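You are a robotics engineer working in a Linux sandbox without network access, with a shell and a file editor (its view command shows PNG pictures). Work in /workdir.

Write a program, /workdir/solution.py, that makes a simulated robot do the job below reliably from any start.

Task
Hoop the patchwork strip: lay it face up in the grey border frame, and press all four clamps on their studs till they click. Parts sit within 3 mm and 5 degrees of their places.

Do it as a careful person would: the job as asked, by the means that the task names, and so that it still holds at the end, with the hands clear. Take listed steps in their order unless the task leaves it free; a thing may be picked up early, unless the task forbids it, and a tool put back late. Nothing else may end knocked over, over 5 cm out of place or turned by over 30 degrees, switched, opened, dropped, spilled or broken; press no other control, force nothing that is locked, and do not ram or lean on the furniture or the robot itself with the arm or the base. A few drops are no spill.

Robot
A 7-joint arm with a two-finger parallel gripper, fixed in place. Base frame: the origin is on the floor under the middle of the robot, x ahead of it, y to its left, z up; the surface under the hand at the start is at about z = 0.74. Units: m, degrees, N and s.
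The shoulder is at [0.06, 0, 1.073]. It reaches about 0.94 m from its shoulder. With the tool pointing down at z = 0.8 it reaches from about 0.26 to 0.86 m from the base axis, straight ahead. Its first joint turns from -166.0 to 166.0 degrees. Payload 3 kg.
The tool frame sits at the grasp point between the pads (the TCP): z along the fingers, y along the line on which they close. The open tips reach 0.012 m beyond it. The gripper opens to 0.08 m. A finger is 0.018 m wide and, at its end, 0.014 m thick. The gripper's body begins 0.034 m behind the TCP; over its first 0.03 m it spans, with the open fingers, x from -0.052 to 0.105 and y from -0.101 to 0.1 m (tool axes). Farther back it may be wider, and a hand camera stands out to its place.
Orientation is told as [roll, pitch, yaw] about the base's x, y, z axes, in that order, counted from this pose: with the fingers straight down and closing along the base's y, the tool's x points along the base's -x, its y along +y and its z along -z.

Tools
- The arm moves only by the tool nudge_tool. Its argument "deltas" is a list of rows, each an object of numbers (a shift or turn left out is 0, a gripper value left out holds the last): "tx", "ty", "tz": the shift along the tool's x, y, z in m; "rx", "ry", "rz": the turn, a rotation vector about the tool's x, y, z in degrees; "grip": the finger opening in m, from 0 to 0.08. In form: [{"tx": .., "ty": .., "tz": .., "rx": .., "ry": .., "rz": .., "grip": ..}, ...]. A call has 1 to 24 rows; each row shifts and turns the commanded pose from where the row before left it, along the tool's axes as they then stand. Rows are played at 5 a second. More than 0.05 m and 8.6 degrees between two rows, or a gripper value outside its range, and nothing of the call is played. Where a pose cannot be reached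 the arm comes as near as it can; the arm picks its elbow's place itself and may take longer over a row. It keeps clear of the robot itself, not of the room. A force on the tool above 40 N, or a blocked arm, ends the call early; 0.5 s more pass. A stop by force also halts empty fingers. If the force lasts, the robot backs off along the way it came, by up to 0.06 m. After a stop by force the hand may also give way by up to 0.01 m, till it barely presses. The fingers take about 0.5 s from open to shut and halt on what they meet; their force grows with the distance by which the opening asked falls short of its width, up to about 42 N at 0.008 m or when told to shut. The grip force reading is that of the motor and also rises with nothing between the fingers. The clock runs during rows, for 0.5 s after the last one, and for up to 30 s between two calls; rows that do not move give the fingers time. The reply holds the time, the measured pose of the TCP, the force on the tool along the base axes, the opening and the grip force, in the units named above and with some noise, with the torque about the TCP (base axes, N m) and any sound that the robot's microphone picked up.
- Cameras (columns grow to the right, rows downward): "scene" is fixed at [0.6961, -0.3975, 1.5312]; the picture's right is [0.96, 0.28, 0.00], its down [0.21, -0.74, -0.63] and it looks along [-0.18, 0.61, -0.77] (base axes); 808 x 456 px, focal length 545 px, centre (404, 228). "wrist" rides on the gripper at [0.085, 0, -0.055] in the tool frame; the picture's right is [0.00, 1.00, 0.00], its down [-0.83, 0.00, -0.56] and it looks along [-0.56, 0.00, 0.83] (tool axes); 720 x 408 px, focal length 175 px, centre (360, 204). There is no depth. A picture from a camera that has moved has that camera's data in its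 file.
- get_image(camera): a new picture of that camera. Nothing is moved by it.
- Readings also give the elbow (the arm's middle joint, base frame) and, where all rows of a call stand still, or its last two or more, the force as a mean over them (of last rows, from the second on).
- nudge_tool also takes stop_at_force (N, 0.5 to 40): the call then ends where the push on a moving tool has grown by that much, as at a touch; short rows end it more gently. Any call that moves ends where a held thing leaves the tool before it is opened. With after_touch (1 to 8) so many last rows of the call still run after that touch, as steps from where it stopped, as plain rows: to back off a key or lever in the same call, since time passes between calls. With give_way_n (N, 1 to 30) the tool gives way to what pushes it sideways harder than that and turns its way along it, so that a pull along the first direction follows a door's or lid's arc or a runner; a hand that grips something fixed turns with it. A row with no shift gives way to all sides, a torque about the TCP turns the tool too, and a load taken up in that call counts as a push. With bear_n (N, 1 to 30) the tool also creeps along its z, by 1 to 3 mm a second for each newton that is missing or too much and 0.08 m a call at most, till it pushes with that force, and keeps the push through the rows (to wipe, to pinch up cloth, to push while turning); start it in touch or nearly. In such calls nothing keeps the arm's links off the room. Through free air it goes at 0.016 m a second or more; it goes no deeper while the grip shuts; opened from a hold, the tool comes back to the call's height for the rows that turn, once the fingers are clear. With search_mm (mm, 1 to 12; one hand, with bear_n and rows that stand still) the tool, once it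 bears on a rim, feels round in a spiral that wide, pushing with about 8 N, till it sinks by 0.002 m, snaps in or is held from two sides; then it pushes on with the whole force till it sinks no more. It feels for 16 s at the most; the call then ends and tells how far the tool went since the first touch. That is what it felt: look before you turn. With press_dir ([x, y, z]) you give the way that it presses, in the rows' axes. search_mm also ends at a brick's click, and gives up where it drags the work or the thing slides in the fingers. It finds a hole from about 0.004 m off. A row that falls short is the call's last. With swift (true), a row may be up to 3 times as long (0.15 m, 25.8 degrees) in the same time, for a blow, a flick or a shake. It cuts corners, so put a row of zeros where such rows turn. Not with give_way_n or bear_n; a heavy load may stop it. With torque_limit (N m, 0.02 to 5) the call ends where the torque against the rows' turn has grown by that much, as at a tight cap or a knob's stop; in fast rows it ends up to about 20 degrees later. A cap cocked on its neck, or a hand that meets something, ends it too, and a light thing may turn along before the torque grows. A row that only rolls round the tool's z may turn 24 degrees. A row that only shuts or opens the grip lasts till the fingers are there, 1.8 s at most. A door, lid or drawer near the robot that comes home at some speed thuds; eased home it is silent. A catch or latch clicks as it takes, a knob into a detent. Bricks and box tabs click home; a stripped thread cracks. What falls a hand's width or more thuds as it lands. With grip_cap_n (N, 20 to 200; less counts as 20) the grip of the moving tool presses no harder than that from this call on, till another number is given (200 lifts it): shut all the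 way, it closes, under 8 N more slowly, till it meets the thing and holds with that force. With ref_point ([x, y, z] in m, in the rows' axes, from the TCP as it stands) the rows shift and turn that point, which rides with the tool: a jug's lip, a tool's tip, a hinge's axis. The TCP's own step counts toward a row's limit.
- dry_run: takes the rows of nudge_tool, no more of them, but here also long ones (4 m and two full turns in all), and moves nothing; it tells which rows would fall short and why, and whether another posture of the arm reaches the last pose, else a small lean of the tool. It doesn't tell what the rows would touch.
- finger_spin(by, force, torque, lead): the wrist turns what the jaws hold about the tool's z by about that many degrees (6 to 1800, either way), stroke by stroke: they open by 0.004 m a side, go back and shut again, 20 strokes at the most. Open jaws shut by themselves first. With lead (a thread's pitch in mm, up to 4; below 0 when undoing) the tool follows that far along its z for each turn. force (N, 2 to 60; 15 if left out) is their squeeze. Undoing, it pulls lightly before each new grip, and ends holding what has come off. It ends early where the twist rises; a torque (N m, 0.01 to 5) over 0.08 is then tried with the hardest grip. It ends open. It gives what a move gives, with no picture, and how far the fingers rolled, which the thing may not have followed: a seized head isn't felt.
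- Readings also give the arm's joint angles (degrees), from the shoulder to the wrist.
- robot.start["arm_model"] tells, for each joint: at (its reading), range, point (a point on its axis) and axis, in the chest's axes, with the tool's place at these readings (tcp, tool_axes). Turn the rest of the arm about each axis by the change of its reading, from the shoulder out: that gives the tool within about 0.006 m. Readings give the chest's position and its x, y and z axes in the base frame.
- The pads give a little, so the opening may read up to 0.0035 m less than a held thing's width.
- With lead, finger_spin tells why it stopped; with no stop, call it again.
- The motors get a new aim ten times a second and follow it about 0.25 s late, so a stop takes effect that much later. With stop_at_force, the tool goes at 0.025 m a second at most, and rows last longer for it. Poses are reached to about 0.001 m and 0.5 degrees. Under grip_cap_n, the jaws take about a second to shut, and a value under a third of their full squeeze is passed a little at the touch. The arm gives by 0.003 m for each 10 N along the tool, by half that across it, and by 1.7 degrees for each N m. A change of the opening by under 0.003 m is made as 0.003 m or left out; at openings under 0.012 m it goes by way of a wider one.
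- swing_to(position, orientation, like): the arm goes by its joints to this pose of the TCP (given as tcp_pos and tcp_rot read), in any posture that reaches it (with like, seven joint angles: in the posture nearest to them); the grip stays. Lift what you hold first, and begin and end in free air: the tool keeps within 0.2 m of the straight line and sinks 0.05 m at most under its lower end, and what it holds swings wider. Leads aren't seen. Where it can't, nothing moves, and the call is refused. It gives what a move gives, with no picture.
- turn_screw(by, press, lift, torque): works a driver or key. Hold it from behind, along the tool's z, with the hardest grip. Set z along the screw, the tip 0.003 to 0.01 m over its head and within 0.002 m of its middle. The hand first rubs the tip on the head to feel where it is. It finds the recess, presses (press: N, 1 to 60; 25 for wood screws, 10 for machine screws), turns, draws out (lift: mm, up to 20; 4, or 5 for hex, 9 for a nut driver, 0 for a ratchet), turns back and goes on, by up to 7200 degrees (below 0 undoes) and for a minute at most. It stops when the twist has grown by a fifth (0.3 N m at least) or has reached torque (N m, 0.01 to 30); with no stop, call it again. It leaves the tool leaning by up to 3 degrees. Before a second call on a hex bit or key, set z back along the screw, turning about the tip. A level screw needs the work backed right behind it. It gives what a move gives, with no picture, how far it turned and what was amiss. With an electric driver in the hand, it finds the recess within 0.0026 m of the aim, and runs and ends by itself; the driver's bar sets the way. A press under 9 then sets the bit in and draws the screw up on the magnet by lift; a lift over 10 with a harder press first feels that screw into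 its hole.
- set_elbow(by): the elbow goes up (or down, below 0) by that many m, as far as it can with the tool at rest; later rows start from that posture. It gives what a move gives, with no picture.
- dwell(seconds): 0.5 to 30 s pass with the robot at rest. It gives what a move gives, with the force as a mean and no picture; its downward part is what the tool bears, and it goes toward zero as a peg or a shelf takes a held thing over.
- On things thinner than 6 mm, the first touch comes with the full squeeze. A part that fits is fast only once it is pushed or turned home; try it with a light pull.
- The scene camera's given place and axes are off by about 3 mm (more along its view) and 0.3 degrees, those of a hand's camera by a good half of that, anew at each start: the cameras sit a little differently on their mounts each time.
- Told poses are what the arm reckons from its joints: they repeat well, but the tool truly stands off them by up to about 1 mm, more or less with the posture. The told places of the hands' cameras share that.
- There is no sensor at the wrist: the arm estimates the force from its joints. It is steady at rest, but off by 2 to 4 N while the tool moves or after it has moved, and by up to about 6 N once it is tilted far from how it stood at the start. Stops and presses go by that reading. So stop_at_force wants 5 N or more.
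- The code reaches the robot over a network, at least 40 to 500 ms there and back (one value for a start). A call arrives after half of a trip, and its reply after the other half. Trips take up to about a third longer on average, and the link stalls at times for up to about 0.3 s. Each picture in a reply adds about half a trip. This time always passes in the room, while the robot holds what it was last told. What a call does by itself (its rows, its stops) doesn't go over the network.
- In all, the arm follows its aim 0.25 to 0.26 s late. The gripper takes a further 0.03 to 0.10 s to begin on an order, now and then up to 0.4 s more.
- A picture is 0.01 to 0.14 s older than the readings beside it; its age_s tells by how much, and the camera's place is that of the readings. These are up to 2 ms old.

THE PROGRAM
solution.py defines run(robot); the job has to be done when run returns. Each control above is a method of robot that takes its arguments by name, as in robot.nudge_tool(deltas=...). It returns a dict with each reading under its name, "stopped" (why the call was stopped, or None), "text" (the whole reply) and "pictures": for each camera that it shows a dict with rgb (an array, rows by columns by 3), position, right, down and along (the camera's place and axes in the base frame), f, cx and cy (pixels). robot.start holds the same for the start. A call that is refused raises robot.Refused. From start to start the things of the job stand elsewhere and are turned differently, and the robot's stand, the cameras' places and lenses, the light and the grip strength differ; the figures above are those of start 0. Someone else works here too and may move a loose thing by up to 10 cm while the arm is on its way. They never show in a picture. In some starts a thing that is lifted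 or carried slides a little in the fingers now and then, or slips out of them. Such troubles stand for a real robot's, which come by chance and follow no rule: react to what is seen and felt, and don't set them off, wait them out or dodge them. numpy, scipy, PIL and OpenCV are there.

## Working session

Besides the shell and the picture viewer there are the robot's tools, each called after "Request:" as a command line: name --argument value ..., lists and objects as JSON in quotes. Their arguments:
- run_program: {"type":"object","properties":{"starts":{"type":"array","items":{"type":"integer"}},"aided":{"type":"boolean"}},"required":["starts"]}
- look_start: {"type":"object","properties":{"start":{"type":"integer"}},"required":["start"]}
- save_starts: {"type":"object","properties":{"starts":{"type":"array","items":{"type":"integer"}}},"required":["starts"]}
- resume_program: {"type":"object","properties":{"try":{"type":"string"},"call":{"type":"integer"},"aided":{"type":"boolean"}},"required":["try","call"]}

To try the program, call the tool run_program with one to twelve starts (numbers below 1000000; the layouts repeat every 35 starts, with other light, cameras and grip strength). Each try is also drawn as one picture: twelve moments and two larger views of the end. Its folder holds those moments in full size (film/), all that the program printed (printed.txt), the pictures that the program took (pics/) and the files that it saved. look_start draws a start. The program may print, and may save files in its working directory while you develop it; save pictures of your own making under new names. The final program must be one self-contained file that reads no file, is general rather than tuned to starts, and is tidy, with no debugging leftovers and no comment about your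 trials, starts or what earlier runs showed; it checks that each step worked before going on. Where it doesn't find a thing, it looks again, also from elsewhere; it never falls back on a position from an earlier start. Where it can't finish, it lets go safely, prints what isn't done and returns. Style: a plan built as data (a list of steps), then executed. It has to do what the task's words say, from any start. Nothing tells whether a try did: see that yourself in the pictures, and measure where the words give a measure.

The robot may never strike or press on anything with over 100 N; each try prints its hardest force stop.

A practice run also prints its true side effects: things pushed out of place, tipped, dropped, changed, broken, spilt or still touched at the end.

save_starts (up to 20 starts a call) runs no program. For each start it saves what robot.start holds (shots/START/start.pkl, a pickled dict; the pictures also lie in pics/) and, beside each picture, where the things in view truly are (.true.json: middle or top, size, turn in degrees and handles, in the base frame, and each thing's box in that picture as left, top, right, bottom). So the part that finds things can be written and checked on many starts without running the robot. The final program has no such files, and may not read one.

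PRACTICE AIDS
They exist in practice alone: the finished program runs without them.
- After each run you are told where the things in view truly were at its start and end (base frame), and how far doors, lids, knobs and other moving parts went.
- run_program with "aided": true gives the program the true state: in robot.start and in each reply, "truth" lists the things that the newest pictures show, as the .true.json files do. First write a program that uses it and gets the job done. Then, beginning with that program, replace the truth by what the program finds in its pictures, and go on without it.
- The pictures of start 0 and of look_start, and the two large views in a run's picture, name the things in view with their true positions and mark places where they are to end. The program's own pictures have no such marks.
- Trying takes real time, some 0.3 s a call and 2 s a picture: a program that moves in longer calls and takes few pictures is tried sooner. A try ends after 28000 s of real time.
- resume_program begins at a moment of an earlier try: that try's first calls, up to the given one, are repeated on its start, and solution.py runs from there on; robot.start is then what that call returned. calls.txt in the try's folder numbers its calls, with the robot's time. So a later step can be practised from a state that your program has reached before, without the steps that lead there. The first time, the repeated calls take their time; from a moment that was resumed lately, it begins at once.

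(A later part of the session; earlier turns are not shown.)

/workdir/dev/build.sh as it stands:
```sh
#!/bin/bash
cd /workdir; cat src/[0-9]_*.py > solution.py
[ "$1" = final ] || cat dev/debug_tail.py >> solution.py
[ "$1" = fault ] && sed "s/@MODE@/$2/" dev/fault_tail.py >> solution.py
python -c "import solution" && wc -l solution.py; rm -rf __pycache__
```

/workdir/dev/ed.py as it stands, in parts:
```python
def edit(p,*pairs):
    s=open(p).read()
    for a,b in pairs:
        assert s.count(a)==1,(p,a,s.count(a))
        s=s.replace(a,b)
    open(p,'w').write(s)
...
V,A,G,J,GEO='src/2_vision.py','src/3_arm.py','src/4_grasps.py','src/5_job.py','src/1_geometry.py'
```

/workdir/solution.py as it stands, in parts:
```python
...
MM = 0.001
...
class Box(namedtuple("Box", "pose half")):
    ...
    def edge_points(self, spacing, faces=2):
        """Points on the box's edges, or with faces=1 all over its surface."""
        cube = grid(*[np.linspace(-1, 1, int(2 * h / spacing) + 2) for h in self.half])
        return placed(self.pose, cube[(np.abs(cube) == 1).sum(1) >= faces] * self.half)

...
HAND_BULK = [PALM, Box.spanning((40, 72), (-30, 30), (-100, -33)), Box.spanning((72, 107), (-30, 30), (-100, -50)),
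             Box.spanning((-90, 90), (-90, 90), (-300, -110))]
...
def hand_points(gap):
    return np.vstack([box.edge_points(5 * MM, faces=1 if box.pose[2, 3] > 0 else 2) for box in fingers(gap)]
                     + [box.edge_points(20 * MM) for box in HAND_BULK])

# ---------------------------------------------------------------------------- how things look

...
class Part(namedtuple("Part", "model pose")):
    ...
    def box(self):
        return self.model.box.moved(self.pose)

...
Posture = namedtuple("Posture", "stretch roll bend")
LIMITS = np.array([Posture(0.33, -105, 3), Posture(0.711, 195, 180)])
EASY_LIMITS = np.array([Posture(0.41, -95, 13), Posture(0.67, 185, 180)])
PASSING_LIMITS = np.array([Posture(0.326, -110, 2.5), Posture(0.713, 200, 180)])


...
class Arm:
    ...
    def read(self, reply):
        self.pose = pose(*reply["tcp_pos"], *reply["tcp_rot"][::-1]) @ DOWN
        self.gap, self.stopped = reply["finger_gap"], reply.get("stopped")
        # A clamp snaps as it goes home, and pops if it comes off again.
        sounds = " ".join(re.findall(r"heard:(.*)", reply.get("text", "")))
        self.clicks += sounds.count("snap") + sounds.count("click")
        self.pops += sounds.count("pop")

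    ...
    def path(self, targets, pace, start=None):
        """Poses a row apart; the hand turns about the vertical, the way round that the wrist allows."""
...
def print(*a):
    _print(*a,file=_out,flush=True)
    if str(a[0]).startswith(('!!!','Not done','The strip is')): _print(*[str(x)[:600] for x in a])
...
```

```bash
cd /workdir; sed -n 330,640p src/5_job.py; cat dev/debug_tail.py; cat dev/fault_tail.py; cat dev/ed.py
```

```text
        self.held = Held(model, squared(np.linalg.inv(part.pose) @ self.arm.pose), grasp.width)
        self.forget(part)
        self.arm.rise(max(10 * MM, self.carrying(self.arm.aim)[2, 3] - self.arm.aim[2, 3]))
        self.measure_held(self.view())

    def take(self, part, grasp):
        self.hover(part, grasp)
        self.pick(part, grasp)

    def release(self):
        self.arm.grip(self.held.width + 8 * MM)
        self.held = None
        self.arm.rise(45 * MM)

    def put_down(self, at):
        tool = at @ self.held.hold
        self.travel(self.carrying(tool))
        self.arm.lower(tool[2, 3] - 3 * MM, 6)
        self.release()

    def free_spot(self, holds):
        """The handiest place where the held part is easy to take again, and the hand has room at all the holds."""
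        model, obstacles = self.held.model, self.obstacles()
        if model is STRIP:
            spots, limits, berth = flips(self.jig @ STRIP_REST), LIMITS, -np.inf
        else:
            places = grid(np.linspace(-0.28, 0.24, 14), np.linspace(-0.24, 0.16, 11),
                          [TABLE_Z - FRAME_Z + model.box.half[2]], [0], [0], range(0, 360, 15))
            spots, limits, berth = self.jig @ twists(places), EASY_LIMITS, 0.042
            spots = spots[self.arm.reaches(spots[:, None] @ flips(np.eye(4)) @ DOWN, limits).any(1)]
        spots = spots[self.arm.reaches(spots[:, None] @ np.array(holds), limits).all(1)]
        effort = apart(spots, self.arm.pose) + apart(spots, self.frame) + self.arm.turning(spots @ holds[0]) * MM
        for spot in spots[np.argsort(effort)]:
            if (clearance(model.box.moved(spot).edge_points(0.01), obstacles[1:]) > berth
                    and hand_room(shifted(spot @ np.array(holds), 7 * MM * UP), 0.034, obstacles) > 0):
                return spot
        raise Trouble(f"there is no free spot for the {model.name}")

    def set_aside(self, *later_holds):
        """Put the held part down on a free spot; gives it there."""
        part = Part(self.held.model, self.free_spot([self.held.hold, *later_holds]))
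        self.put_down(part.pose)
        self.note([part])
        return part

    def quarter_turn(self):
        """Stand the clamp that is held by its end upright, and take it again from its next side."""
        model = self.held.model
        other = next(shape for shape in model.shapes if shape is not model)
        standing = pose(z=model.box.half[0] - model.box.half[2], pitch=-90)
        turned, grasp = standing @ pose(roll=90), end_grasp(other)
        spot = self.free_spot([standing @ self.held.hold, turned @ grasp.hold])
        self.put_down(spot @ standing)
        self.take(Part(other, spot @ turned), grasp)

    def turn_over(self):
        """Put the held clamp down with another face up: the other way up, or flat if it was on its side."""
        model = self.held.model
        grasp = end_grasp(model)
        self.take(self.set_aside(grasp.hold), grasp)
        self.quarter_turn()
        if model is model.shapes[0]:
            self.quarter_turn()
        self.set_aside()

    def seating_pose(self, seat):
        return self.handiest(flips(self.frame @ seat) @ self.held.hold)

    def held_well(self, seat):
        """Whether the part can go to its seat, and be pressed there, as it is held."""
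        model, hold, _ = self.held
        tips = placed(hold, FINGERTIP * UP[None])[0]
        return (self.arm.reaches(self.seating_pose(seat)) and tilt_of(hold) < 13 and abs(hold[2, 1]) < 0.035
                and np.linalg.norm(tips[:2]) < model.handling.off_centre
                and tips[2] > model.handling.tip_heights[0] - model.box.half[2] - 2 * MM)

    def bring(self, kind, seat, within):
        """Hold a part exactly over its seat, taking it anew if it sits badly; gives one that lies there already."""
        for _ in range(4):
            part, grasp = self.approach(self.recall(kind), lambda found: self.lies_near(found, seat, within))
            if grasp is None:
                return part
            self.pick(part, grasp)
            if part.model is not kind:
                self.turn_over()
            elif self.held_well(seat) and self.line_up(seat):
                return None
            else:
                self.set_aside()
        raise Trouble(f"the {kind.name} won't sit well in the fingers")

    def line_up(self, seat):
        """Look at the held part and the frame together, and correct; tell whether it is still held well."""
        self.travel(self.carrying(self.seating_pose(seat)))
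        view = self.view()
        self.measure_held(view)
        self.measure_frame(view)
        if not self.held_well(seat):
            return False
        self.arm.move(shifted(self.seating_pose(seat), UP * (self.held.model.handling.descent + 4 * MM)), pace=SLOW)
        return True

    def set_on_studs(self, seat):
        for again in (True, True, False):
            home, self.arm.clicks = self.seating_pose(seat)[2, 3], 0
            # A firm first push lets the studs' chamfers draw the clamp in.
            self.arm.lower(home - 12 * MM, 16, gently=30 * MM)
            if self.arm.pose[2, 3] > home + STUD_HEIGHT / 2:
                self.arm.feel_for_fit()
            if self.arm.pose[2, 3] < home + STUD_HEIGHT / 2:
                if not self.arm.clicks:
                    self.arm.press(*PUSHES[0])
                return self.release()
            self.arm.rise(10 * MM)
            if not (again and self.line_up(seat)):
                raise Trouble(f"the {self.held.model.name} did not find its studs")

    def holding(self):
        return self.held is not None and abs(self.arm.gap - self.held.width) < 2 * MM

    def recover(self):
        """Get the hand empty and up, without dropping anything."""
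        if self.arm.stuck:
            self.arm.unfold()
        if self.holding():
            with contextlib.suppress(Trouble):
                self.arm.rise(max(0, self.carrying(self.arm.aim)[2, 3] - self.arm.aim[2, 3]))
                return self.set_aside()
        if self.held:
            if self.holding():
                self.arm.lower(self.arm.aim[2, 3] - 0.06, 6, gently=0.03)
            below = at_height(level(self.arm.pose @ np.linalg.inv(self.held.hold)), FRAME_Z)
            self.note([Part(self.held.model, below)])
            self.release()
        elif self.arm.pose[2, 3] < FRAME_Z + 0.05:
            self.arm.rise(0.04)

    # ---- the steps

    def find_jig(self):
        """Find the jig, then see it from two sides, which also shows how far the cameras are off."""
        def in_reach(points):
            return np.abs(np.linalg.norm(points[:, :2], axis=1) - 0.67) < 0.38

        self.jig = None
        first = [self.view(camera, picture) for camera, picture in sorted(self.robot.start["pictures"].items())]
        for view in itertools.chain(first, self.survey()):
            strips = view.search(STRIP, FRAME_Z + STRIP_REST[2, 3], in_reach)[:1]
            hints = [turned @ np.linalg.inv(STRIP_REST) for strip, _ in strips for turned in flips(strip)]
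            found = view.search(JIG, FRAME_Z, in_reach, hints, seeds=8000)
            if found and found[0][1] > JIG.threshold:
                break
        else:
            raise Trouble("the frame is not to be seen")
        rough = self.jig = self.frame = found[0][0]
        self.take_stock(view)
        equations, places, headings = [], [], []
        for turn in (90, 0):
            self.travel(self.over(self.jig @ pose(yaw=turn), 0.08))
            close = self.view()
            start = close.climb(close.likeness, JIG, [self.jig] * 4, (0.01, 0.01, 0, 0, 0, 2))[0][0]
            fit = close.fit(JIG, start, (3 * MM, 3 * MM, 3 * MM, 0.3, 0.3, 1.5))
            if fit.support < 0.5:
                raise Trouble("the frame is not where it seemed to be")
            self.jig = pose(*fit.pose[:2, 3], FRAME_Z, yaw_of(fit.pose))
            equations.append(np.c_[np.eye(3, 2), -self.arm.pose[:3, :3]])
            places.append(fit.pose[:3, 3] - FRAME_Z * UP)
            headings.append(np.exp(1j * np.radians(yaw_of(fit.pose))))
        solution = np.linalg.lstsq(np.vstack(equations), np.concatenate(places), rcond=None)[0]
        self.jig = self.frame = pose(*solution[:2], FRAME_Z, np.angle(sum(headings), deg=True))
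        self.wrist_error = solution[2:]
        correction = self.jig[:3, 3] - rough[:3, 3]
        self.loose = [Part(model, shifted(at, correction)) for model, at in self.loose]
        if view is first[0]:
            self.scene_error = correction

    def clear_frame(self):
        """Set aside any loose clamps that lie on the frame, and the strip if it has come to lie on one."""
        on_frame = functools.partial(FRAME.moved(self.frame).covers, margin=20 * MM)
        for kind in (LONG, STRIP, SHORT):
            for _ in range(self.missing(kind)):
                self.travel(self.over(self.frame @ pose(yaw=90), 0.08))
                part = self.view().locate(Part(kind, self.frame), on_frame, self.ground())
                if not part or (kind is STRIP and part.box.top() < FRAME_Z + STUD_HEIGHT + 5 * MM):
                    break
                self.pick(*self.approach(part))
                self.arm.rise(30 * MM)
                self.set_aside()

    def lay(self, kind, seat):
        """Lay the strip in the frame's recess, and work it in if it lies on the rim or the studs."""
        part = self.bring(kind, seat, ON_THE_FRAME)
        if self.held:
            self.arm.lower(self.seating_pose(seat)[2, 3] - MM, 5)
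            self.release()
            part = self.inspect(kind, seat)
        for stroke in (*[self.draw_in, self.push_in] * 3, None):
            if self.lies_near(part, seat, IN_THE_RECESS):
                self.forget(part)
                return kind, seat
            if not (stroke and self.lies_near(part, seat, ON_THE_FRAME)):
                self.done.pop(CLEARED, None)
                raise Trouble("the strip is not down in the frame")
            stroke(part)
            part = self.inspect(kind, seat)

    def clamp(self, kind, seat):
        """Set a clamp on its studs and press it till it clicks."""
        self.bring(kind, seat, ON_THE_STUDS)
        if self.held:
            self.set_on_studs(seat)
        for push in (*PUSHES, None):
            part = self.inspect(kind, seat)
            if not self.lies_near(part, seat, ON_THE_STUDS):
                raise Trouble(f"the {kind.name} is not on its studs")
            if self.arm.clicks:
                self.forget(part)
                self.arm.clicks = 0
                return kind, seat
            if self.arm.pops:
                raise Trouble("a clamp has popped off")
            if push:
                self.press(part, push)
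        # Both faces of a clamp look alike, but only one of them takes the studs.
        grasp, room = best_grasp(self.arm, part, self.obstacles(but=part))
        if room > LEAST_ROOM:
            self.take(part, grasp)
            self.turn_over()
        raise Trouble(f"the {kind.name} did not click")

    def review(self):
        """Look over the fitted parts, and take back the steps whose parts have left their seats."""
        fittings = {name: fitting for name, fitting in self.done.items() if fitting}
        for name, (kind, seat) in fittings.items():
            del self.done[name]
            part = self.inspect(kind, seat)
            # Clamps only count with the strip under them.
            if self.lies_near(part, seat, ON_THE_STUDS) and (kind is STRIP or not self.missing(STRIP)):
                self.forget(part)
                self.done[name] = kind, seat
        left = fittings.keys() - self.done.keys()
        self.press_again(self.arm.pops - len(left))
        if left:
            self.done.pop(CLEARED, None)
            raise Trouble("to be done again: " + "; ".join(sorted(left)))

    def press_again(self, popped):
        """Press the clamps in turn till as many have clicked as were heard to pop."""
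        self.arm.clicks = self.arm.pops = 0
        for push, part in itertools.product(PUSHES[1:], self.fitted_clamps):
            if self.arm.clicks < popped:
                self.press(part, push)
        self.arm.clicks = 0

    def withdraw(self):
        self.arm.rise(0.1)


Step = namedtuple("Step", "name action arguments needs", defaults=((), ()))
FOUND, CLEARED, LAID = "find the frame", "see that the frame is clear", "lay the strip in the frame"
PLAN = [
    Step(FOUND, Job.find_jig),
    Step(CLEARED, Job.clear_frame, (), [FOUND]),
    Step(LAID, Job.lay, (STRIP, pose(z=-1.5 * MM)), [FOUND]),
    Step("press on the far long clamp", Job.clamp, (LONG, pose(0, 34.5 * MM, 7 * MM)), [LAID]),
    Step("press on the near long clamp", Job.clamp, (LONG, pose(0, -34.5 * MM, 7 * MM)), [LAID]),
    Step("press on the left short clamp", Job.clamp, (SHORT, pose(-87 * MM, 0, 7 * MM, yaw=90)), [LAID]),
    Step("press on the right short clamp", Job.clamp, (SHORT, pose(87 * MM, 0, 7 * MM, yaw=90)), [LAID]),
    Step("see that everything is still in place", Job.review, (), [LAID]),
    Step("take the hand away", Job.withdraw),
]
ATTEMPTS = 8


def next_step(done, attempts):
    """The first step that is still to be done, and can be."""
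    for step in PLAN:
        if step.name not in done and attempts[step.name] < ATTEMPTS and all(name in done for name in step.needs):
            return step
    return None


def carry_out(job, step):
    try:
        job.recover()
        if job.arm.pops:
            job.review()
        job.done[step.name] = step.action(job, *step.arguments)
    except (Trouble, job.robot.Refused) as trouble:
        print(f"{step.name}: {trouble}")


def run(robot):
    job, attempts = Job(robot), Counter()
    while step := next_step(job.done, attempts):
        attempts[step.name] += 1
        carry_out(job, step)
    undone = [step.name for step in PLAN if step.name not in job.done]
    print("Not done: " + "; ".join(undone) if undone else "The strip is hooped.")


# ======== DEV ONLY ========
import pickle as _pk, time as _tm, traceback as _tb, sys as _sys
import builtins
_out=None; _print=builtins.print
def print(*a):
    _print(*a,file=_out,flush=True)
    if str(a[0]).startswith(('!!!','Not done','The strip is')): _print(*[str(x)[:600] for x in a])
_T={'t':0,'n':-1,'robot':None,'log':[]}
def _d(T): return f'({T[0,3]*1e3:.1f},{T[1,3]*1e3:.1f},{T[2,3]*1e3:.1f}) y{yaw_of(T):.1f} t{tilt_of(T):.1f}'
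def _caller():
    f=_sys._getframe(2); n=[]
    while f and f.f_code.co_name not in('carry_out','run'):
        if not f.f_code.co_name.startswith(('_','<')): n.append(f.f_code.co_name)
        f=f.f_back
    return '/'.join(n[::-1][-4:])
_play=Arm.play
def _p(self,rows,**o):
    r=self.robot.nudge_tool(deltas=rows,**o); self.read(r); _T['t']=r['time_s']
    h=' '.join(re.findall('heard:(.*)',r['text'])); _T['c']+=h.count('snap'); _T['q']+=h.count('pop')
    ex=' | '.join(l for l in r['text'].split('\n') if l.startswith(('heard','stopped','the tool went')))
    ex=re.sub(r'stopped in row (\d+): the force on the tool changed.*',r'TOUCH\1',ex)
    e=step_between(self.aim,self.pose); ev=np.round((self.pose-self.aim)[:3,3]*1e3,1).tolist()
    print(f"{r['time_s']:.1f} {_caller()} n{len(rows)} {[v for k,v in o.items() if k!='press_dir'] or ''} {r['tcp_pos']} {r['tcp_rot']} e{ev}/{np.linalg.norm(e[3:]):.1f} F{r['ft_force']} g{r['finger_gap']}/{r['finger_force']} J{[round(x) for x in r['joint angles']]}~{-self.posture(self.pose).roll:.0f} {ex[:170]}")
    if self.stopped: self.aim=self.pose
Arm.play=_p
_vi=View.__init__
def _v(self,picture,correction=0.0,blockers=()):
    _vi(self,picture,correction,blockers); _T['n']+=1; self.n=_T['n']
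    _T['log'].append(dict(pic=picture,correction=correction,blockers=[tuple(b) for b in blockers],fits=[],who=_caller(),t=_T['t']))
View.__init__=_v
_fit=View.fit
def _f(self,model,prior,spread):
    r=_fit(self,model,prior,spread); nm=getattr(model,'name','frame')
    print(f'   pic{self.n} {_caller()} {nm} {_d(r.pose)} sup {r.support:.2f} moved {np.round(step_between(prior,r.pose)*[1e3,1e3,1e3,1,1,1],1).tolist()}')
    _T['log'][self.n]['fits'].append((nm,prior,spread,r.pose,r.support)); return r
View.fit=_f
_se=View.search
def _s(self,model,*a,**k):
    r=_se(self,model,*a,**k); print(f'   pic{self.n} search {getattr(model,"name","frame")}',' '.join(f'{s:.2f}{_d(p)}' for p,s in r[:3] if s>.45)); return r
View.search=_s
_bg=best_grasp
def best_grasp(arm,part,obstacles):
    g,room=_bg(arm,part,obstacles); model,part=part
    if g is not None:
        e=Rotation.from_matrix((g.hold@DOWN)[:3,:3]).as_euler('xyz',degrees=True); tip=placed(g.hold,np.array([[0,0,.012]]))[0]*1e3
        print(f'   grasp c{g.cost:.1f} room{room*1e3:.1f} off{tip[0]+tip[1]:.0f} z{tip[2]+model.box.half[2]*1e3:.1f} lean{e[1]:.0f} sl{e[0]:.0f} w{g.width*1e3:.0f}/{g.opening*1e3:.0f} stretch {arm.posture(part@g.hold)[0]:.3f}')
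    return g,room
_co=carry_out
def carry_out(job,step):
    print('=====',step.name); r=_co(job,step)
    if step.action is Job.find_jig: print('   errors',np.round(job.wrist_error*1e3,1),np.round(job.scene_error*1e3,1))
    return r
_ins=Job.inspect
def _i(self,model,seat):
    r=_ins(self,model,seat); q=min((step_between(self.frame@seat,t) for t in flips(r.pose)),key=lambda s:abs(s[5])); print('   INSPECT',r.model.name,np.round(q*[1e3,1e3,1e3,1,1,1],2).tolist()); return r
_me=Job.measure
def _m(self,e):
    r=_me(self,e); print('   MEASURED',r.model.name,_d(np.linalg.inv(self.jig)@r.pose)); return r
Job.measure=_m
Job.inspect=_i
_ph=Job.withdraw
def _w(self):
    _ph(self); print('!!! clicks',_T.get('c',0),'pops',_T.get('q',0),'searches',_T.get('s',0),'smooth',_T.get('m',0),'aside',_T.get('a',0),'drag',_T.get('d',0),'tip-press',_T.get('p',0),'turned',_T.get('o',0))
PLAN[-1]=PLAN[-1]._replace(action=_w)
def _count(c,n,k):
    f=getattr(c,n)
    def _g(*a,**kw):
        _T[k]=_T.get(k,0)+1; return f(*a,**kw)
    setattr(c,n,_g)
for _a in ((Arm,'feel_for_fit','s'),(Job,'draw_in','m'),(Job,'push_in','m'),(Job,'set_aside','a'),(Job,'drag','d'),(Job,'press','p'),(Job,'turn_over','o')): _count(*_a)
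_Tr=Trouble.__init__
def _t(self,*a): _Tr(self,*a); print('!!!!!',_T['t'],*a)
Trouble.__init__=_t
_run=run
def run(robot):
    global _out
    _out=open('log.txt','w'); _T.update(n=-1,log=[],c=0,q=0,s=0,m=0,a=0,d=0,p=0,o=0)
    try: _run(robot)
    except Exception: print('!!!!! CRASH',_tb.format_exc())
    finally: _pk.dump(_T['log'],open('views.pkl','wb'))

# ======== practice only: deliberate drops ========
_lu=Job.line_up; _F={}
MODE='@MODE@'
def _line_up(self,seat):
    if 'rng' not in _F: _F['rng']=np.random.default_rng(int(np.asarray(self.robot.start['pictures']['scene']['rgb'],np.int64).sum()))
    rng=_F['rng']; key=seat.tobytes(); strip=self.held.model is STRIP
    if key not in _F:
        _F[key]=1
        if (strip and MODE in('strip','all')) or (not strip and MODE in('clamps','all') and rng.random()<0.8):
            way=self.arm.path([self.carrying(self.seating_pose(seat))],3*MM)
            k=1+int(len(way)*(0.6+0.4*rng.random() if strip else 0.45+0.55*rng.random()))
            end=way[min(k,len(way))-1]
            if strip: end=end@twists([rng.normal()*.004,0,0,0,rng.normal()*3,rng.normal()*1.5])[0]
            self.arm.move(end)
            self.arm.grip(self.held.width+0.012)
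            raise Trouble('INJECTED drop of '+self.held.model.name+' at '+_d(np.linalg.inv(self.jig)@self.arm.pose))
    return _lu(self,seat)
Job.line_up=_line_up
if MODE=='strip': PLAN[3:-1]=[]
_run2=run
def run(robot):
    _F.clear(); _run2(robot)
if MODE=='flip':
    def _line_up2(self,seat):
        key=seat.tobytes()
        if self.held.model is STRIP or key in _F: return _lu(self,seat)
        if 'rng' not in _F: _F['rng']=np.random.default_rng(int(np.asarray(self.robot.start['pictures']['scene']['rgb'],np.int64).sum()))
        _F[key]=1; model=self.held.model; roll=_F['rng'].choice([90,180,270],p=[.4,.4,.2])
        g=end_grasp(model); self.take(self.set_aside(g.hold),g)
        for _ in range(roll//90): self.quarter_turn()
        self.set_aside()
        raise Trouble(f'INJECTED roll {roll} of {model.name}')
    Job.line_up=_line_up2
def edit(p,*pairs):
    s=open(p).read()
    for a,b in pairs:
        assert s.count(a)==1,(p,a,s.count(a))
        s=s.replace(a,b)
    open(p,'w').write(s)
def between(p,a,b,new):
    s=open(p).read(); i=s.index(a); j=s.index(b,i) if b else len(s)
    open(p,'w').write(s[:i]+new+s[j:])
V,A,G,J,GEO='src/2_vision.py','src/3_arm.py','src/4_grasps.py','src/5_job.py','src/1_geometry.py'
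```

```bash
cd /workdir; python - <<'E'
import sys; sys.path.insert(0,'dev')
from ed import *
edit(A,("""LIMITS = np.array([Posture(0.33, -105, 3), Posture(0.711, 195, 180)])
EASY_LIMITS = np.array([Posture(0.41, -95, 13), Posture(0.67, 185, 180)])
PASSING_LIMITS = np.array([Posture(0.326, -110, 2.5), Posture(0.713, 200, 180)])
""","""LIMITS = np.array([Posture(0.33, -105, 3), Posture(0.711, 195, 180)])               # for work
EASY_LIMITS = np.array([Posture(0.41, -95, 13), Posture(0.67, 185, 180)])           # with some to spare
PASSING_LIMITS = np.array([Posture(0.326, -110, 2.5), Posture(0.713, 200, 180)])    # on the way
"""))
edit(GEO,("""                     + [box.edge_points(20 * MM) for box in HAND_BULK])
""","""                     + [box.edge_points(20 * MM) for box in HAND_BULK])

"""))
E
bash dev/build.sh final; awk 'length>120{print FILENAME": "FNR": "length}' solution.py; python -m pyflakes solution.py 2>&1 | head; python -m pycodestyle --max-line-length=120 solution.py 2>&1 | head
python - <<'E'
import ast,re,collections
s=open('/workdir/solution.py').read(); t=ast.parse(s)
names=set()
for n in ast.walk(t):
    if isinstance(n,(ast.FunctionDef,ast.ClassDef)): names.add(n.name)
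    if isinstance(n,ast.Name) and isinstance(n.ctx,ast.Store): names.add(n.id)
    if isinstance(n,ast.Attribute) and isinstance(n.ctx,ast.Store): names.add(n.attr)
    if isinstance(n,ast.arg): names.add(n.arg)
for n in sorted(names):
    if len(re.findall(r'\b'+n+r'\b',s))<2: print('once:',n)
E
bash dev/build.sh
```

```text
1414 solution.py
python3.13: No module named pyflakes
python3.13: No module named pycodestyle
once: run
1496 solution.py
```

Request:
run_program --starts '[89,90,91,92,93,94,95,96,97,98]'

```text
start 89: the program ran to its end; ended at 232 s after 124 calls; force stops 0; side effects: none; picture: runs/037_start89/film.png
truly, at the start (base frame, m): patchwork strip middle [0.753, 0.337, 0.766], turned -90.0 degrees; long frame clamp middle [0.835, 0.413, 0.747], turned -116.0 degrees; long frame clamp middle [0.715, 0.137, 0.747], turned 59.0 degrees; short frame clamp middle [0.646, 0.529, 0.747], turned -26.0 degrees; short frame clamp middle [0.528, 0.133, 0.747], turned 37.0 degrees
truly, at the end (base frame, m): patchwork strip middle [0.614, 0.338, 0.756], turned -90.0 degrees; long frame clamp middle [0.58, 0.338, 0.765], turned 90.0 degrees; long frame clamp middle [0.648, 0.338, 0.765], turned 90.0 degrees; short frame clamp middle [0.614, 0.424, 0.765], turned -90.0 degrees; short frame clamp middle [0.614, 0.251, 0.765], turned 90.0 degrees; border frame middle [0.614, 0.338, 0.758], turned -90.0 degrees; number ring middle [0.632, 0.007, 0.76], turned -90.0 degrees; thumb nut middle [0.58, 0.007, 0.762], turned -90.0 degrees; tension spring middle [0.684, 0.007, 0.766], turned -90.0 degrees; parts board middle [0.658, 0.007, 0.752], turned 0.0 degrees; spring cup middle [0.736, 0.007, 0.76], turned -90.0 degrees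; tensioner block middle [0.648, -0.133, 0.788], turned -90.0 degrees
!!! clicks 4 pops 0 searches 0 smooth 0 aside 1 drag 0 tip-press 0 turned 0
The strip is hooped.

start 90: the program ran to its end; ended at 211 s after 113 calls; force stops 0; side effects: none; picture: runs/037_start90/film.png
truly, at the start (base frame, m): patchwork strip middle [0.753, 0.387, 0.766], turned -90.0 degrees; long frame clamp middle [0.426, 0.6, 0.747], turned 126.0 degrees; long frame clamp middle [0.499, 0.197, 0.747], turned -17.0 degrees; short frame clamp middle [0.587, 0.612, 0.747], turned 126.0 degrees; short frame clamp middle [0.672, 0.165, 0.747], turned -87.0 degrees; thumb nut middle [0.58, 0.057, 0.762], turned -90.0 degrees; number ring middle [0.632, 0.057, 0.76], turned -90.0 degrees; tension spring middle [0.684, 0.057, 0.766], turned -90.0 degrees; parts board middle [0.658, 0.057, 0.752], turned 0.0 degrees; tensioner block middle [0.648, -0.083, 0.788], turned -90.0 degrees; spring cup middle [0.736, 0.057, 0.76], turned -90.0 degrees; rusty disc middle [0.758, -0.093, 0.742], turned -90.0 degrees; scrap tray middle [0.598, -0.233, 0.749], turned -90.0 degrees; border frame middle [0.613, 0.387, 0.758], turned -90.0 degrees
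truly, at the end (base frame, m): patchwork strip middle [0.613, 0.388, 0.756], turned -90.0 degrees; long frame clamp middle [0.58, 0.388, 0.765], turned 90.0 degrees; long frame clamp middle [0.648, 0.388, 0.765], turned -90.0 degrees; short frame clamp middle [0.614, 0.474, 0.765], turned 90.0 degrees; short frame clamp middle [0.614, 0.301, 0.765], turned -90.0 degrees; border frame middle [0.614, 0.388, 0.758], turned -90.0 degrees; number ring middle [0.632, 0.057, 0.76], turned -90.0 degrees; thumb nut middle [0.58, 0.057, 0.762], turned -90.0 degrees; tension spring middle [0.684, 0.057, 0.766], turned -90.0 degrees; parts board middle [0.658, 0.057, 0.752], turned 0.0 degrees; spring cup middle [0.736, 0.057, 0.76], turned -90.0 degrees; tensioner block middle [0.648, -0.083, 0.788], turned -90.0 degrees
!!! clicks 4 pops 0 searches 1 smooth 0 aside 0 drag 0 tip-press 0 turned 0
The strip is hooped.

start 91: the program ran to its end; ended at 247 s after 114 calls; force stops 1, the hardest at 42 N; side effects: none; picture: runs/037_start91/film.png
truly, at the start (base frame, m): patchwork strip middle [0.753, 0.187, 0.766], turned -90.0 degrees; long frame clamp middle [0.697, -0.034, 0.747], turned -107.0 degrees; long frame clamp middle [0.501, -0.032, 0.747], turned 50.0 degrees; short frame clamp middle [0.68, 0.45, 0.747], turned 8.0 degrees; short frame clamp middle [0.844, 0.032, 0.747], turned 126.0 degrees; thumb nut middle [0.58, -0.143, 0.762], turned -90.0 degrees; number ring middle [0.632, -0.143, 0.76], turned -90.0 degrees; parts board middle [0.658, -0.143, 0.752], turned 0.0 degrees; tension spring middle [0.684, -0.143, 0.766], turned -90.0 degrees; tensioner block middle [0.648, -0.283, 0.788], turned -90.0 degrees; spring cup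 middle [0.736, -0.143, 0.76], turned -90.0 degrees; border frame middle [0.613, 0.187, 0.758], turned -90.0 degrees
truly, at the end (base frame, m): patchwork strip middle [0.614, 0.187, 0.756], turned -90.0 degrees; long frame clamp middle [0.648, 0.188, 0.765], turned -89.0 degrees; long frame clamp middle [0.58, 0.187, 0.765], turned 90.0 degrees; short frame clamp middle [0.613, 0.274, 0.765], turned -90.0 degrees; short frame clamp middle [0.614, 0.101, 0.765], turned 90.0 degrees; border frame middle [0.614, 0.187, 0.758], turned -90.0 degrees; number ring middle [0.632, -0.143, 0.76], turned -90.0 degrees; thumb nut middle [0.58, -0.143, 0.762], turned -90.0 degrees; tension spring middle [0.684, -0.143, 0.766], turned -90.0 degrees; parts board middle [0.658, -0.143, 0.752], turned 0.0 degrees; spring cup middle [0.736, -0.143, 0.76], turned -90.0 degrees; tensioner block middle [0.648, -0.283, 0.788], turned -90.0 degrees
!!! clicks 4 pops 0 searches 3 smooth 0 aside 0 drag 0 tip-press 0 turned 0
The strip is hooped.

start 92: the program ran to its end; ended at 291 s after 130 calls; force stops 0; side effects: none; picture: runs/037_start92/film.png
truly, at the start (base frame, m): patchwork strip middle [0.753, -0.013, 0.766], turned -90.0 degrees; long frame clamp middle [0.911, 0.075, 0.747], turned -66.0 degrees; long frame clamp middle [0.515, -0.238, 0.747], turned 178.0 degrees; short frame clamp middle [0.762, 0.192, 0.747], turned -60.0 degrees; short frame clamp middle [0.746, -0.187, 0.747], turned -47.0 degrees; thumb nut middle [0.58, -0.343, 0.762], turned -90.0 degrees; number ring middle [0.632, -0.343, 0.76], turned -90.0 degrees; parts board middle [0.658, -0.343, 0.752], turned 0.0 degrees; tension spring middle [0.684, -0.343, 0.766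], turned -90.0 degrees; border frame middle [0.613, -0.013, 0.758], turned -90.0 degrees; tensioner block middle [0.648, -0.483, 0.788], turned -90.0 degrees; spring cup middle [0.736, -0.343, 0.76], turned -90.0 degrees
truly, at the end (base frame, m): patchwork strip middle [0.613, -0.013, 0.756], turned -90.0 degrees; long frame clamp middle [0.579, -0.013, 0.765], turned 90.0 degrees; long frame clamp middle [0.647, -0.014, 0.765], turned -90.0 degrees; short frame clamp middle [0.613, -0.1, 0.765], turned -91.0 degrees; short frame clamp middle [0.614, 0.073, 0.765], turned -91.0 degrees; border frame middle [0.613, -0.013, 0.758], turned -90.0 degrees; thumb nut middle [0.58, -0.343, 0.762], turned -90.0 degrees; number ring middle [0.632, -0.343, 0.76], turned -90.0 degrees; tension spring middle [0.684, -0.343, 0.766], turned -90.0 degrees; parts board middle [0.658, -0.343, 0.752], turned 0.0 degrees; spring cup middle [0.736, -0.343, 0.76], turned -90.0 degrees; tensioner block middle [0.648, -0.483, 0.788], turned -90.0 degrees
!!! clicks 4 pops 0 searches 0 smooth 0 aside 1 drag 0 tip-press 0 turned 0
The strip is hooped.

start 93: the program ran to its end; ended at 199 s after 111 calls; force stops 0; side effects: none; picture: runs/037_start93/film.png
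truly, at the start (base frame, m): patchwork strip middle [0.753, -0.113, 0.766], turned -90.0 degrees; long frame clamp middle [0.818, 0.132, 0.747], turned 151.0 degrees; long frame clamp middle [0.44, -0.259, 0.747], turned -69.0 degrees; short frame clamp middle [0.6, 0.045, 0.747], turned 163.0 degrees; short frame clamp middle [0.729, -0.342, 0.747], turned 91.0 degrees
truly, at the end (base frame, m): patchwork strip middle [0.613, -0.114, 0.756], turned -90.0 degrees; long frame clamp middle [0.579, -0.113, 0.765], turned 90.0 degrees; long frame clamp middle [0.647, -0.114, 0.765], turned -90.0 degrees; short frame clamp middle [0.613, -0.027, 0.765], turned 90.0 degrees; short frame clamp middle [0.613, -0.2, 0.765], turned 90.0 degrees; border frame middle [0.613, -0.113, 0.758], turned -90.0 degrees; thumb nut middle [0.58, -0.443, 0.762], turned -90.0 degrees; number ring middle [0.632, -0.443, 0.76], turned -90.0 degrees; tension spring middle [0.684, -0.443, 0.766], turned -90.0 degrees; parts board middle [0.658, -0.443, 0.752], turned 0.0 degrees; spring cup middle [0.736, -0.443, 0.76], turned -90.0 degrees; tensioner block middle [0.648, -0.583, 0.788], turned -90.0 degrees
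!!! clicks 4 pops 0 searches 1 smooth 0 aside 0 drag 0 tip-press 0 turned 0
The strip is hooped.

start 94: the program ran to its end; ended at 611 s after 310 calls; force stops 3, the hardest at 162 N; side effects: none; picture: runs/037_start94/film.png
truly, at the start (base frame, m): patchwork strip middle [0.803, 0.287, 0.766], turned -90.0 degrees; long frame clamp middle [0.518, 0.399, 0.747], turned 168.0 degrees; long frame clamp middle [0.497, 0.125, 0.747], turned -171.0 degrees; short frame clamp middle [0.57, 0.303, 0.747], turned 160.0 degrees; short frame clamp middle [0.801, 0.098, 0.747], turned -101.0 degrees
truly, at the end (base frame, m): patchwork strip middle [0.665, 0.288, 0.756], turned -90.0 degrees; long frame clamp middle [0.63, 0.287, 0.765], turned -90.0 degrees; long frame clamp middle [0.497, 0.125, 0.747], turned -171.0 degrees; short frame clamp middle [0.664, 0.374, 0.765], turned 90.0 degrees; short frame clamp middle [0.664, 0.201, 0.765], turned -90.0 degrees; border frame middle [0.664, 0.287, 0.758], turned -90.0 degrees; number ring middle [0.682, -0.043, 0.76], turned -90.0 degrees; thumb nut middle [0.63, -0.043, 0.762], turned -90.0 degrees; tension spring middle [0.734, -0.043, 0.766], turned -90.0 degrees; parts board middle [0.708, -0.043, 0.752], turned 0.0 degrees; spring cup middle [0.786, -0.043, 0.76], turned -90.0 degrees; tensioner block middle [0.698, -0.183, 0.788], turned -90.0 degrees
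!!!!! 63.6 the arm was stopped: stopped in row 6: the held thing left the tool; the commanded pose is now the measured one
!!!!! 140.2 the arm was stopped: stopped in row 5: the held thing left the tool; the commanded pose is now the measured one
!!!!! 207.0 the long clamp is not on its studs
!!!!! 214.7 the long clamp is not on its studs
!!!!! 221.2 the long clamp is not on its studs
!!!!! 227.5 the long clamp is not on its studs
!!!!! 233.8 the long clamp is not on its studs
!!!!! 239.9 the long clamp is not on its studs
!!!!! 255.6 the arm was stopped: stopped in row 4: the held thing left the tool; the commanded pose is now the measured one
!!!!! 479.9 the long clamp did not click
!!! clicks 3 pops 0 searches 3 smooth 0 aside 4 drag 0 tip-press 4 turned 2
Not done: press on the far long clamp

start 95: the program ran to its end; ended at 212 s after 122 calls; force stops 0; side effects: none; picture: runs/037_start95/film.png
truly, at the start (base frame, m): patchwork strip middle [0.803, 0.287, 0.766], turned -90.0 degrees; long frame clamp middle [0.572, 0.463, 0.747], turned -166.0 degrees; long frame clamp middle [0.559, 0.118, 0.747], turned -41.0 degrees; short frame clamp middle [0.553, 0.37, 0.747], turned 5.0 degrees; short frame clamp middle [0.903, 0.146, 0.747], turned 97.0 degrees; border frame middle [0.663, 0.287, 0.758], turned -90.0 degrees
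truly, at the end (base frame, m): patchwork strip middle [0.663, 0.287, 0.756], turned -90.0 degrees; long frame clamp middle [0.697, 0.287, 0.765], turned 90.0 degrees; long frame clamp middle [0.629, 0.287, 0.765], turned -90.0 degrees; short frame clamp middle [0.663, 0.374, 0.765], turned -90.0 degrees; short frame clamp middle [0.663, 0.201, 0.765], turned 90.0 degrees; border frame middle [0.663, 0.287, 0.758], turned -90.0 degrees; number ring middle [0.682, -0.043, 0.76], turned -90.0 degrees; thumb nut middle [0.63, -0.043, 0.762], turned -90.0 degrees; tension spring middle [0.734, -0.043, 0.766], turned -90.0 degrees; parts board middle [0.708, -0.043, 0.752], turned 0.0 degrees; spring cup middle [0.786, -0.043, 0.76], turned -90.0 degrees; tensioner block middle [0.698, -0.183, 0.788], turned -90.0 degrees
!!! clicks 4 pops 0 searches 1 smooth 0 aside 1 drag 0 tip-press 0 turned 0
The strip is hooped.

start 96: the program ran to its end; ended at 203 s after 105 calls; force stops 0; side effects: none; picture: runs/037_start96/film.png
truly, at the start (base frame, m): patchwork strip middle [0.753, 0.087, 0.766], turned -90.0 degrees; long frame clamp middle [0.493, 0.202, 0.747], turned 78.0 degrees; long frame clamp middle [0.506, 0.022, 0.747], turned 78.0 degrees; short frame clamp middle [0.791, 0.298, 0.747], turned -74.0 degrees; short frame clamp middle [0.472, -0.173, 0.747], turned 171.0 degrees; thumb nut middle [0.58, -0.243, 0.762], turned -90.0 degrees; number ring middle [0.632, -0.243, 0.76], turned -90.0 degrees; parts board middle [0.658, -0.243, 0.752], turned 0.0 degrees; tension spring middle [0.684, -0.243, 0.766], turned -90.0 degrees; tensioner block middle [0.648, -0.383, 0.788], turned -90.0 degrees; spring cup middle [0.736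, -0.243, 0.76], turned -90.0 degrees; scrap tray middle [0.598, -0.533, 0.749], turned -90.0 degrees
truly, at the end (base frame, m): patchwork strip middle [0.613, 0.088, 0.756], turned -90.0 degrees; long frame clamp middle [0.579, 0.088, 0.765], turned 90.0 degrees; long frame clamp middle [0.647, 0.087, 0.765], turned 90.0 degrees; short frame clamp middle [0.614, 0.174, 0.765], turned -90.0 degrees; short frame clamp middle [0.613, 0.001, 0.765], turned -90.0 degrees; border frame middle [0.613, 0.087, 0.758], turned -90.0 degrees; number ring middle [0.632, -0.243, 0.76], turned -90.0 degrees; thumb nut middle [0.58, -0.243, 0.762], turned -90.0 degrees; tension spring middle [0.684, -0.243, 0.766], turned -90.0 degrees; parts board middle [0.658, -0.243, 0.752], turned 0.0 degrees; spring cup middle [0.736, -0.243, 0.76], turned -90.0 degrees; tensioner block middle [0.648, -0.383, 0.788], turned -90.0 degrees
!!! clicks 4 pops 0 searches 0 smooth 0 aside 0 drag 0 tip-press 0 turned 0
The strip is hooped.

start 97: the program ran to its end; ended at 211 s after 109 calls; force stops 0; side effects: none; picture: runs/037_start97/film.png
truly, at the start (base frame, m): patchwork strip middle [0.753, 0.187, 0.766], turned -90.0 degrees; long frame clamp middle [0.614, 0.383, 0.747], turned -3.0 degrees; long frame clamp middle [0.475, 0.115, 0.747], turned -46.0 degrees; short frame clamp middle [0.543, 0.485, 0.747], turned -8.0 degrees; short frame clamp middle [0.618, 0.031, 0.747], turned 104.0 degrees; border frame middle [0.613, 0.187, 0.758], turned -90.0 degrees
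truly, at the end (base frame, m): patchwork strip middle [0.613, 0.187, 0.756], turned -90.0 degrees; long frame clamp middle [0.58, 0.187, 0.765], turned -90.0 degrees; long frame clamp middle [0.648, 0.187, 0.765], turned -90.0 degrees; short frame clamp middle [0.613, 0.101, 0.765], turned -91.0 degrees; short frame clamp middle [0.614, 0.274, 0.765], turned 90.0 degrees; border frame middle [0.614, 0.187, 0.758], turned -90.0 degrees; number ring middle [0.632, -0.143, 0.76], turned -90.0 degrees; thumb nut middle [0.58, -0.143, 0.762], turned -90.0 degrees; tension spring middle [0.684, -0.143, 0.766], turned -90.0 degrees; parts board middle [0.658, -0.143, 0.752], turned 0.0 degrees; spring cup middle [0.736, -0.143, 0.76], turned -90.0 degrees; tensioner block middle [0.648, -0.283, 0.788], turned -90.0 degrees
!!! clicks 4 pops 0 searches 1 smooth 0 aside 0 drag 0 tip-press 0 turned 0
The strip is hooped.

start 98: the program ran to its end; ended at 251 s after 109 calls; force stops 0; side effects: none; picture: runs/037_start98/film.png
truly, at the start (base frame, m): patchwork strip middle [0.753, 0.087, 0.766], turned -90.0 degrees; long frame clamp middle [0.567, 0.336, 0.747], turned -172.0 degrees; long frame clamp middle [0.58, -0.066, 0.747], turned -167.0 degrees; short frame clamp middle [0.468, 0.114, 0.747], turned 74.0 degrees; short frame clamp middle [0.834, 0.059, 0.747], turned 164.0 degrees; border frame middle [0.613, 0.087, 0.758], turned -90.0 degrees; thumb nut middle [0.58, -0.243, 0.762], turned -90.0 degrees; number ring middle [0.632, -0.243, 0.76], turned -90.0 degrees; tension spring middle [0.684, -0.243, 0.766], turned -90.0 degrees
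truly, at the end (base frame, m): patchwork strip middle [0.613, 0.086, 0.756], turned -91.0 degrees; long frame clamp middle [0.579, 0.087, 0.765], turned 90.0 degrees; long frame clamp middle [0.647, 0.086, 0.765], turned -90.0 degrees; short frame clamp middle [0.613, 0.173, 0.765], turned 89.0 degrees; short frame clamp middle [0.612, 0.0, 0.765], turned 89.0 degrees; border frame middle [0.613, 0.087, 0.758], turned -90.0 degrees; number ring middle [0.632, -0.243, 0.76], turned -90.0 degrees; thumb nut middle [0.58, -0.243, 0.762], turned -90.0 degrees; tension spring middle [0.684, -0.243, 0.766], turned -90.0 degrees; parts board middle [0.658, -0.243, 0.752], turned 0.0 degrees; spring cup middle [0.736, -0.243, 0.76], turned -90.0 degrees; tensioner block middle [0.648, -0.383, 0.788], turned -90.0 degrees
!!! clicks 4 pops 0 searches 1 smooth 0 aside 0 drag 0 tip-press 0 turned 0
The strip is hooped.
```

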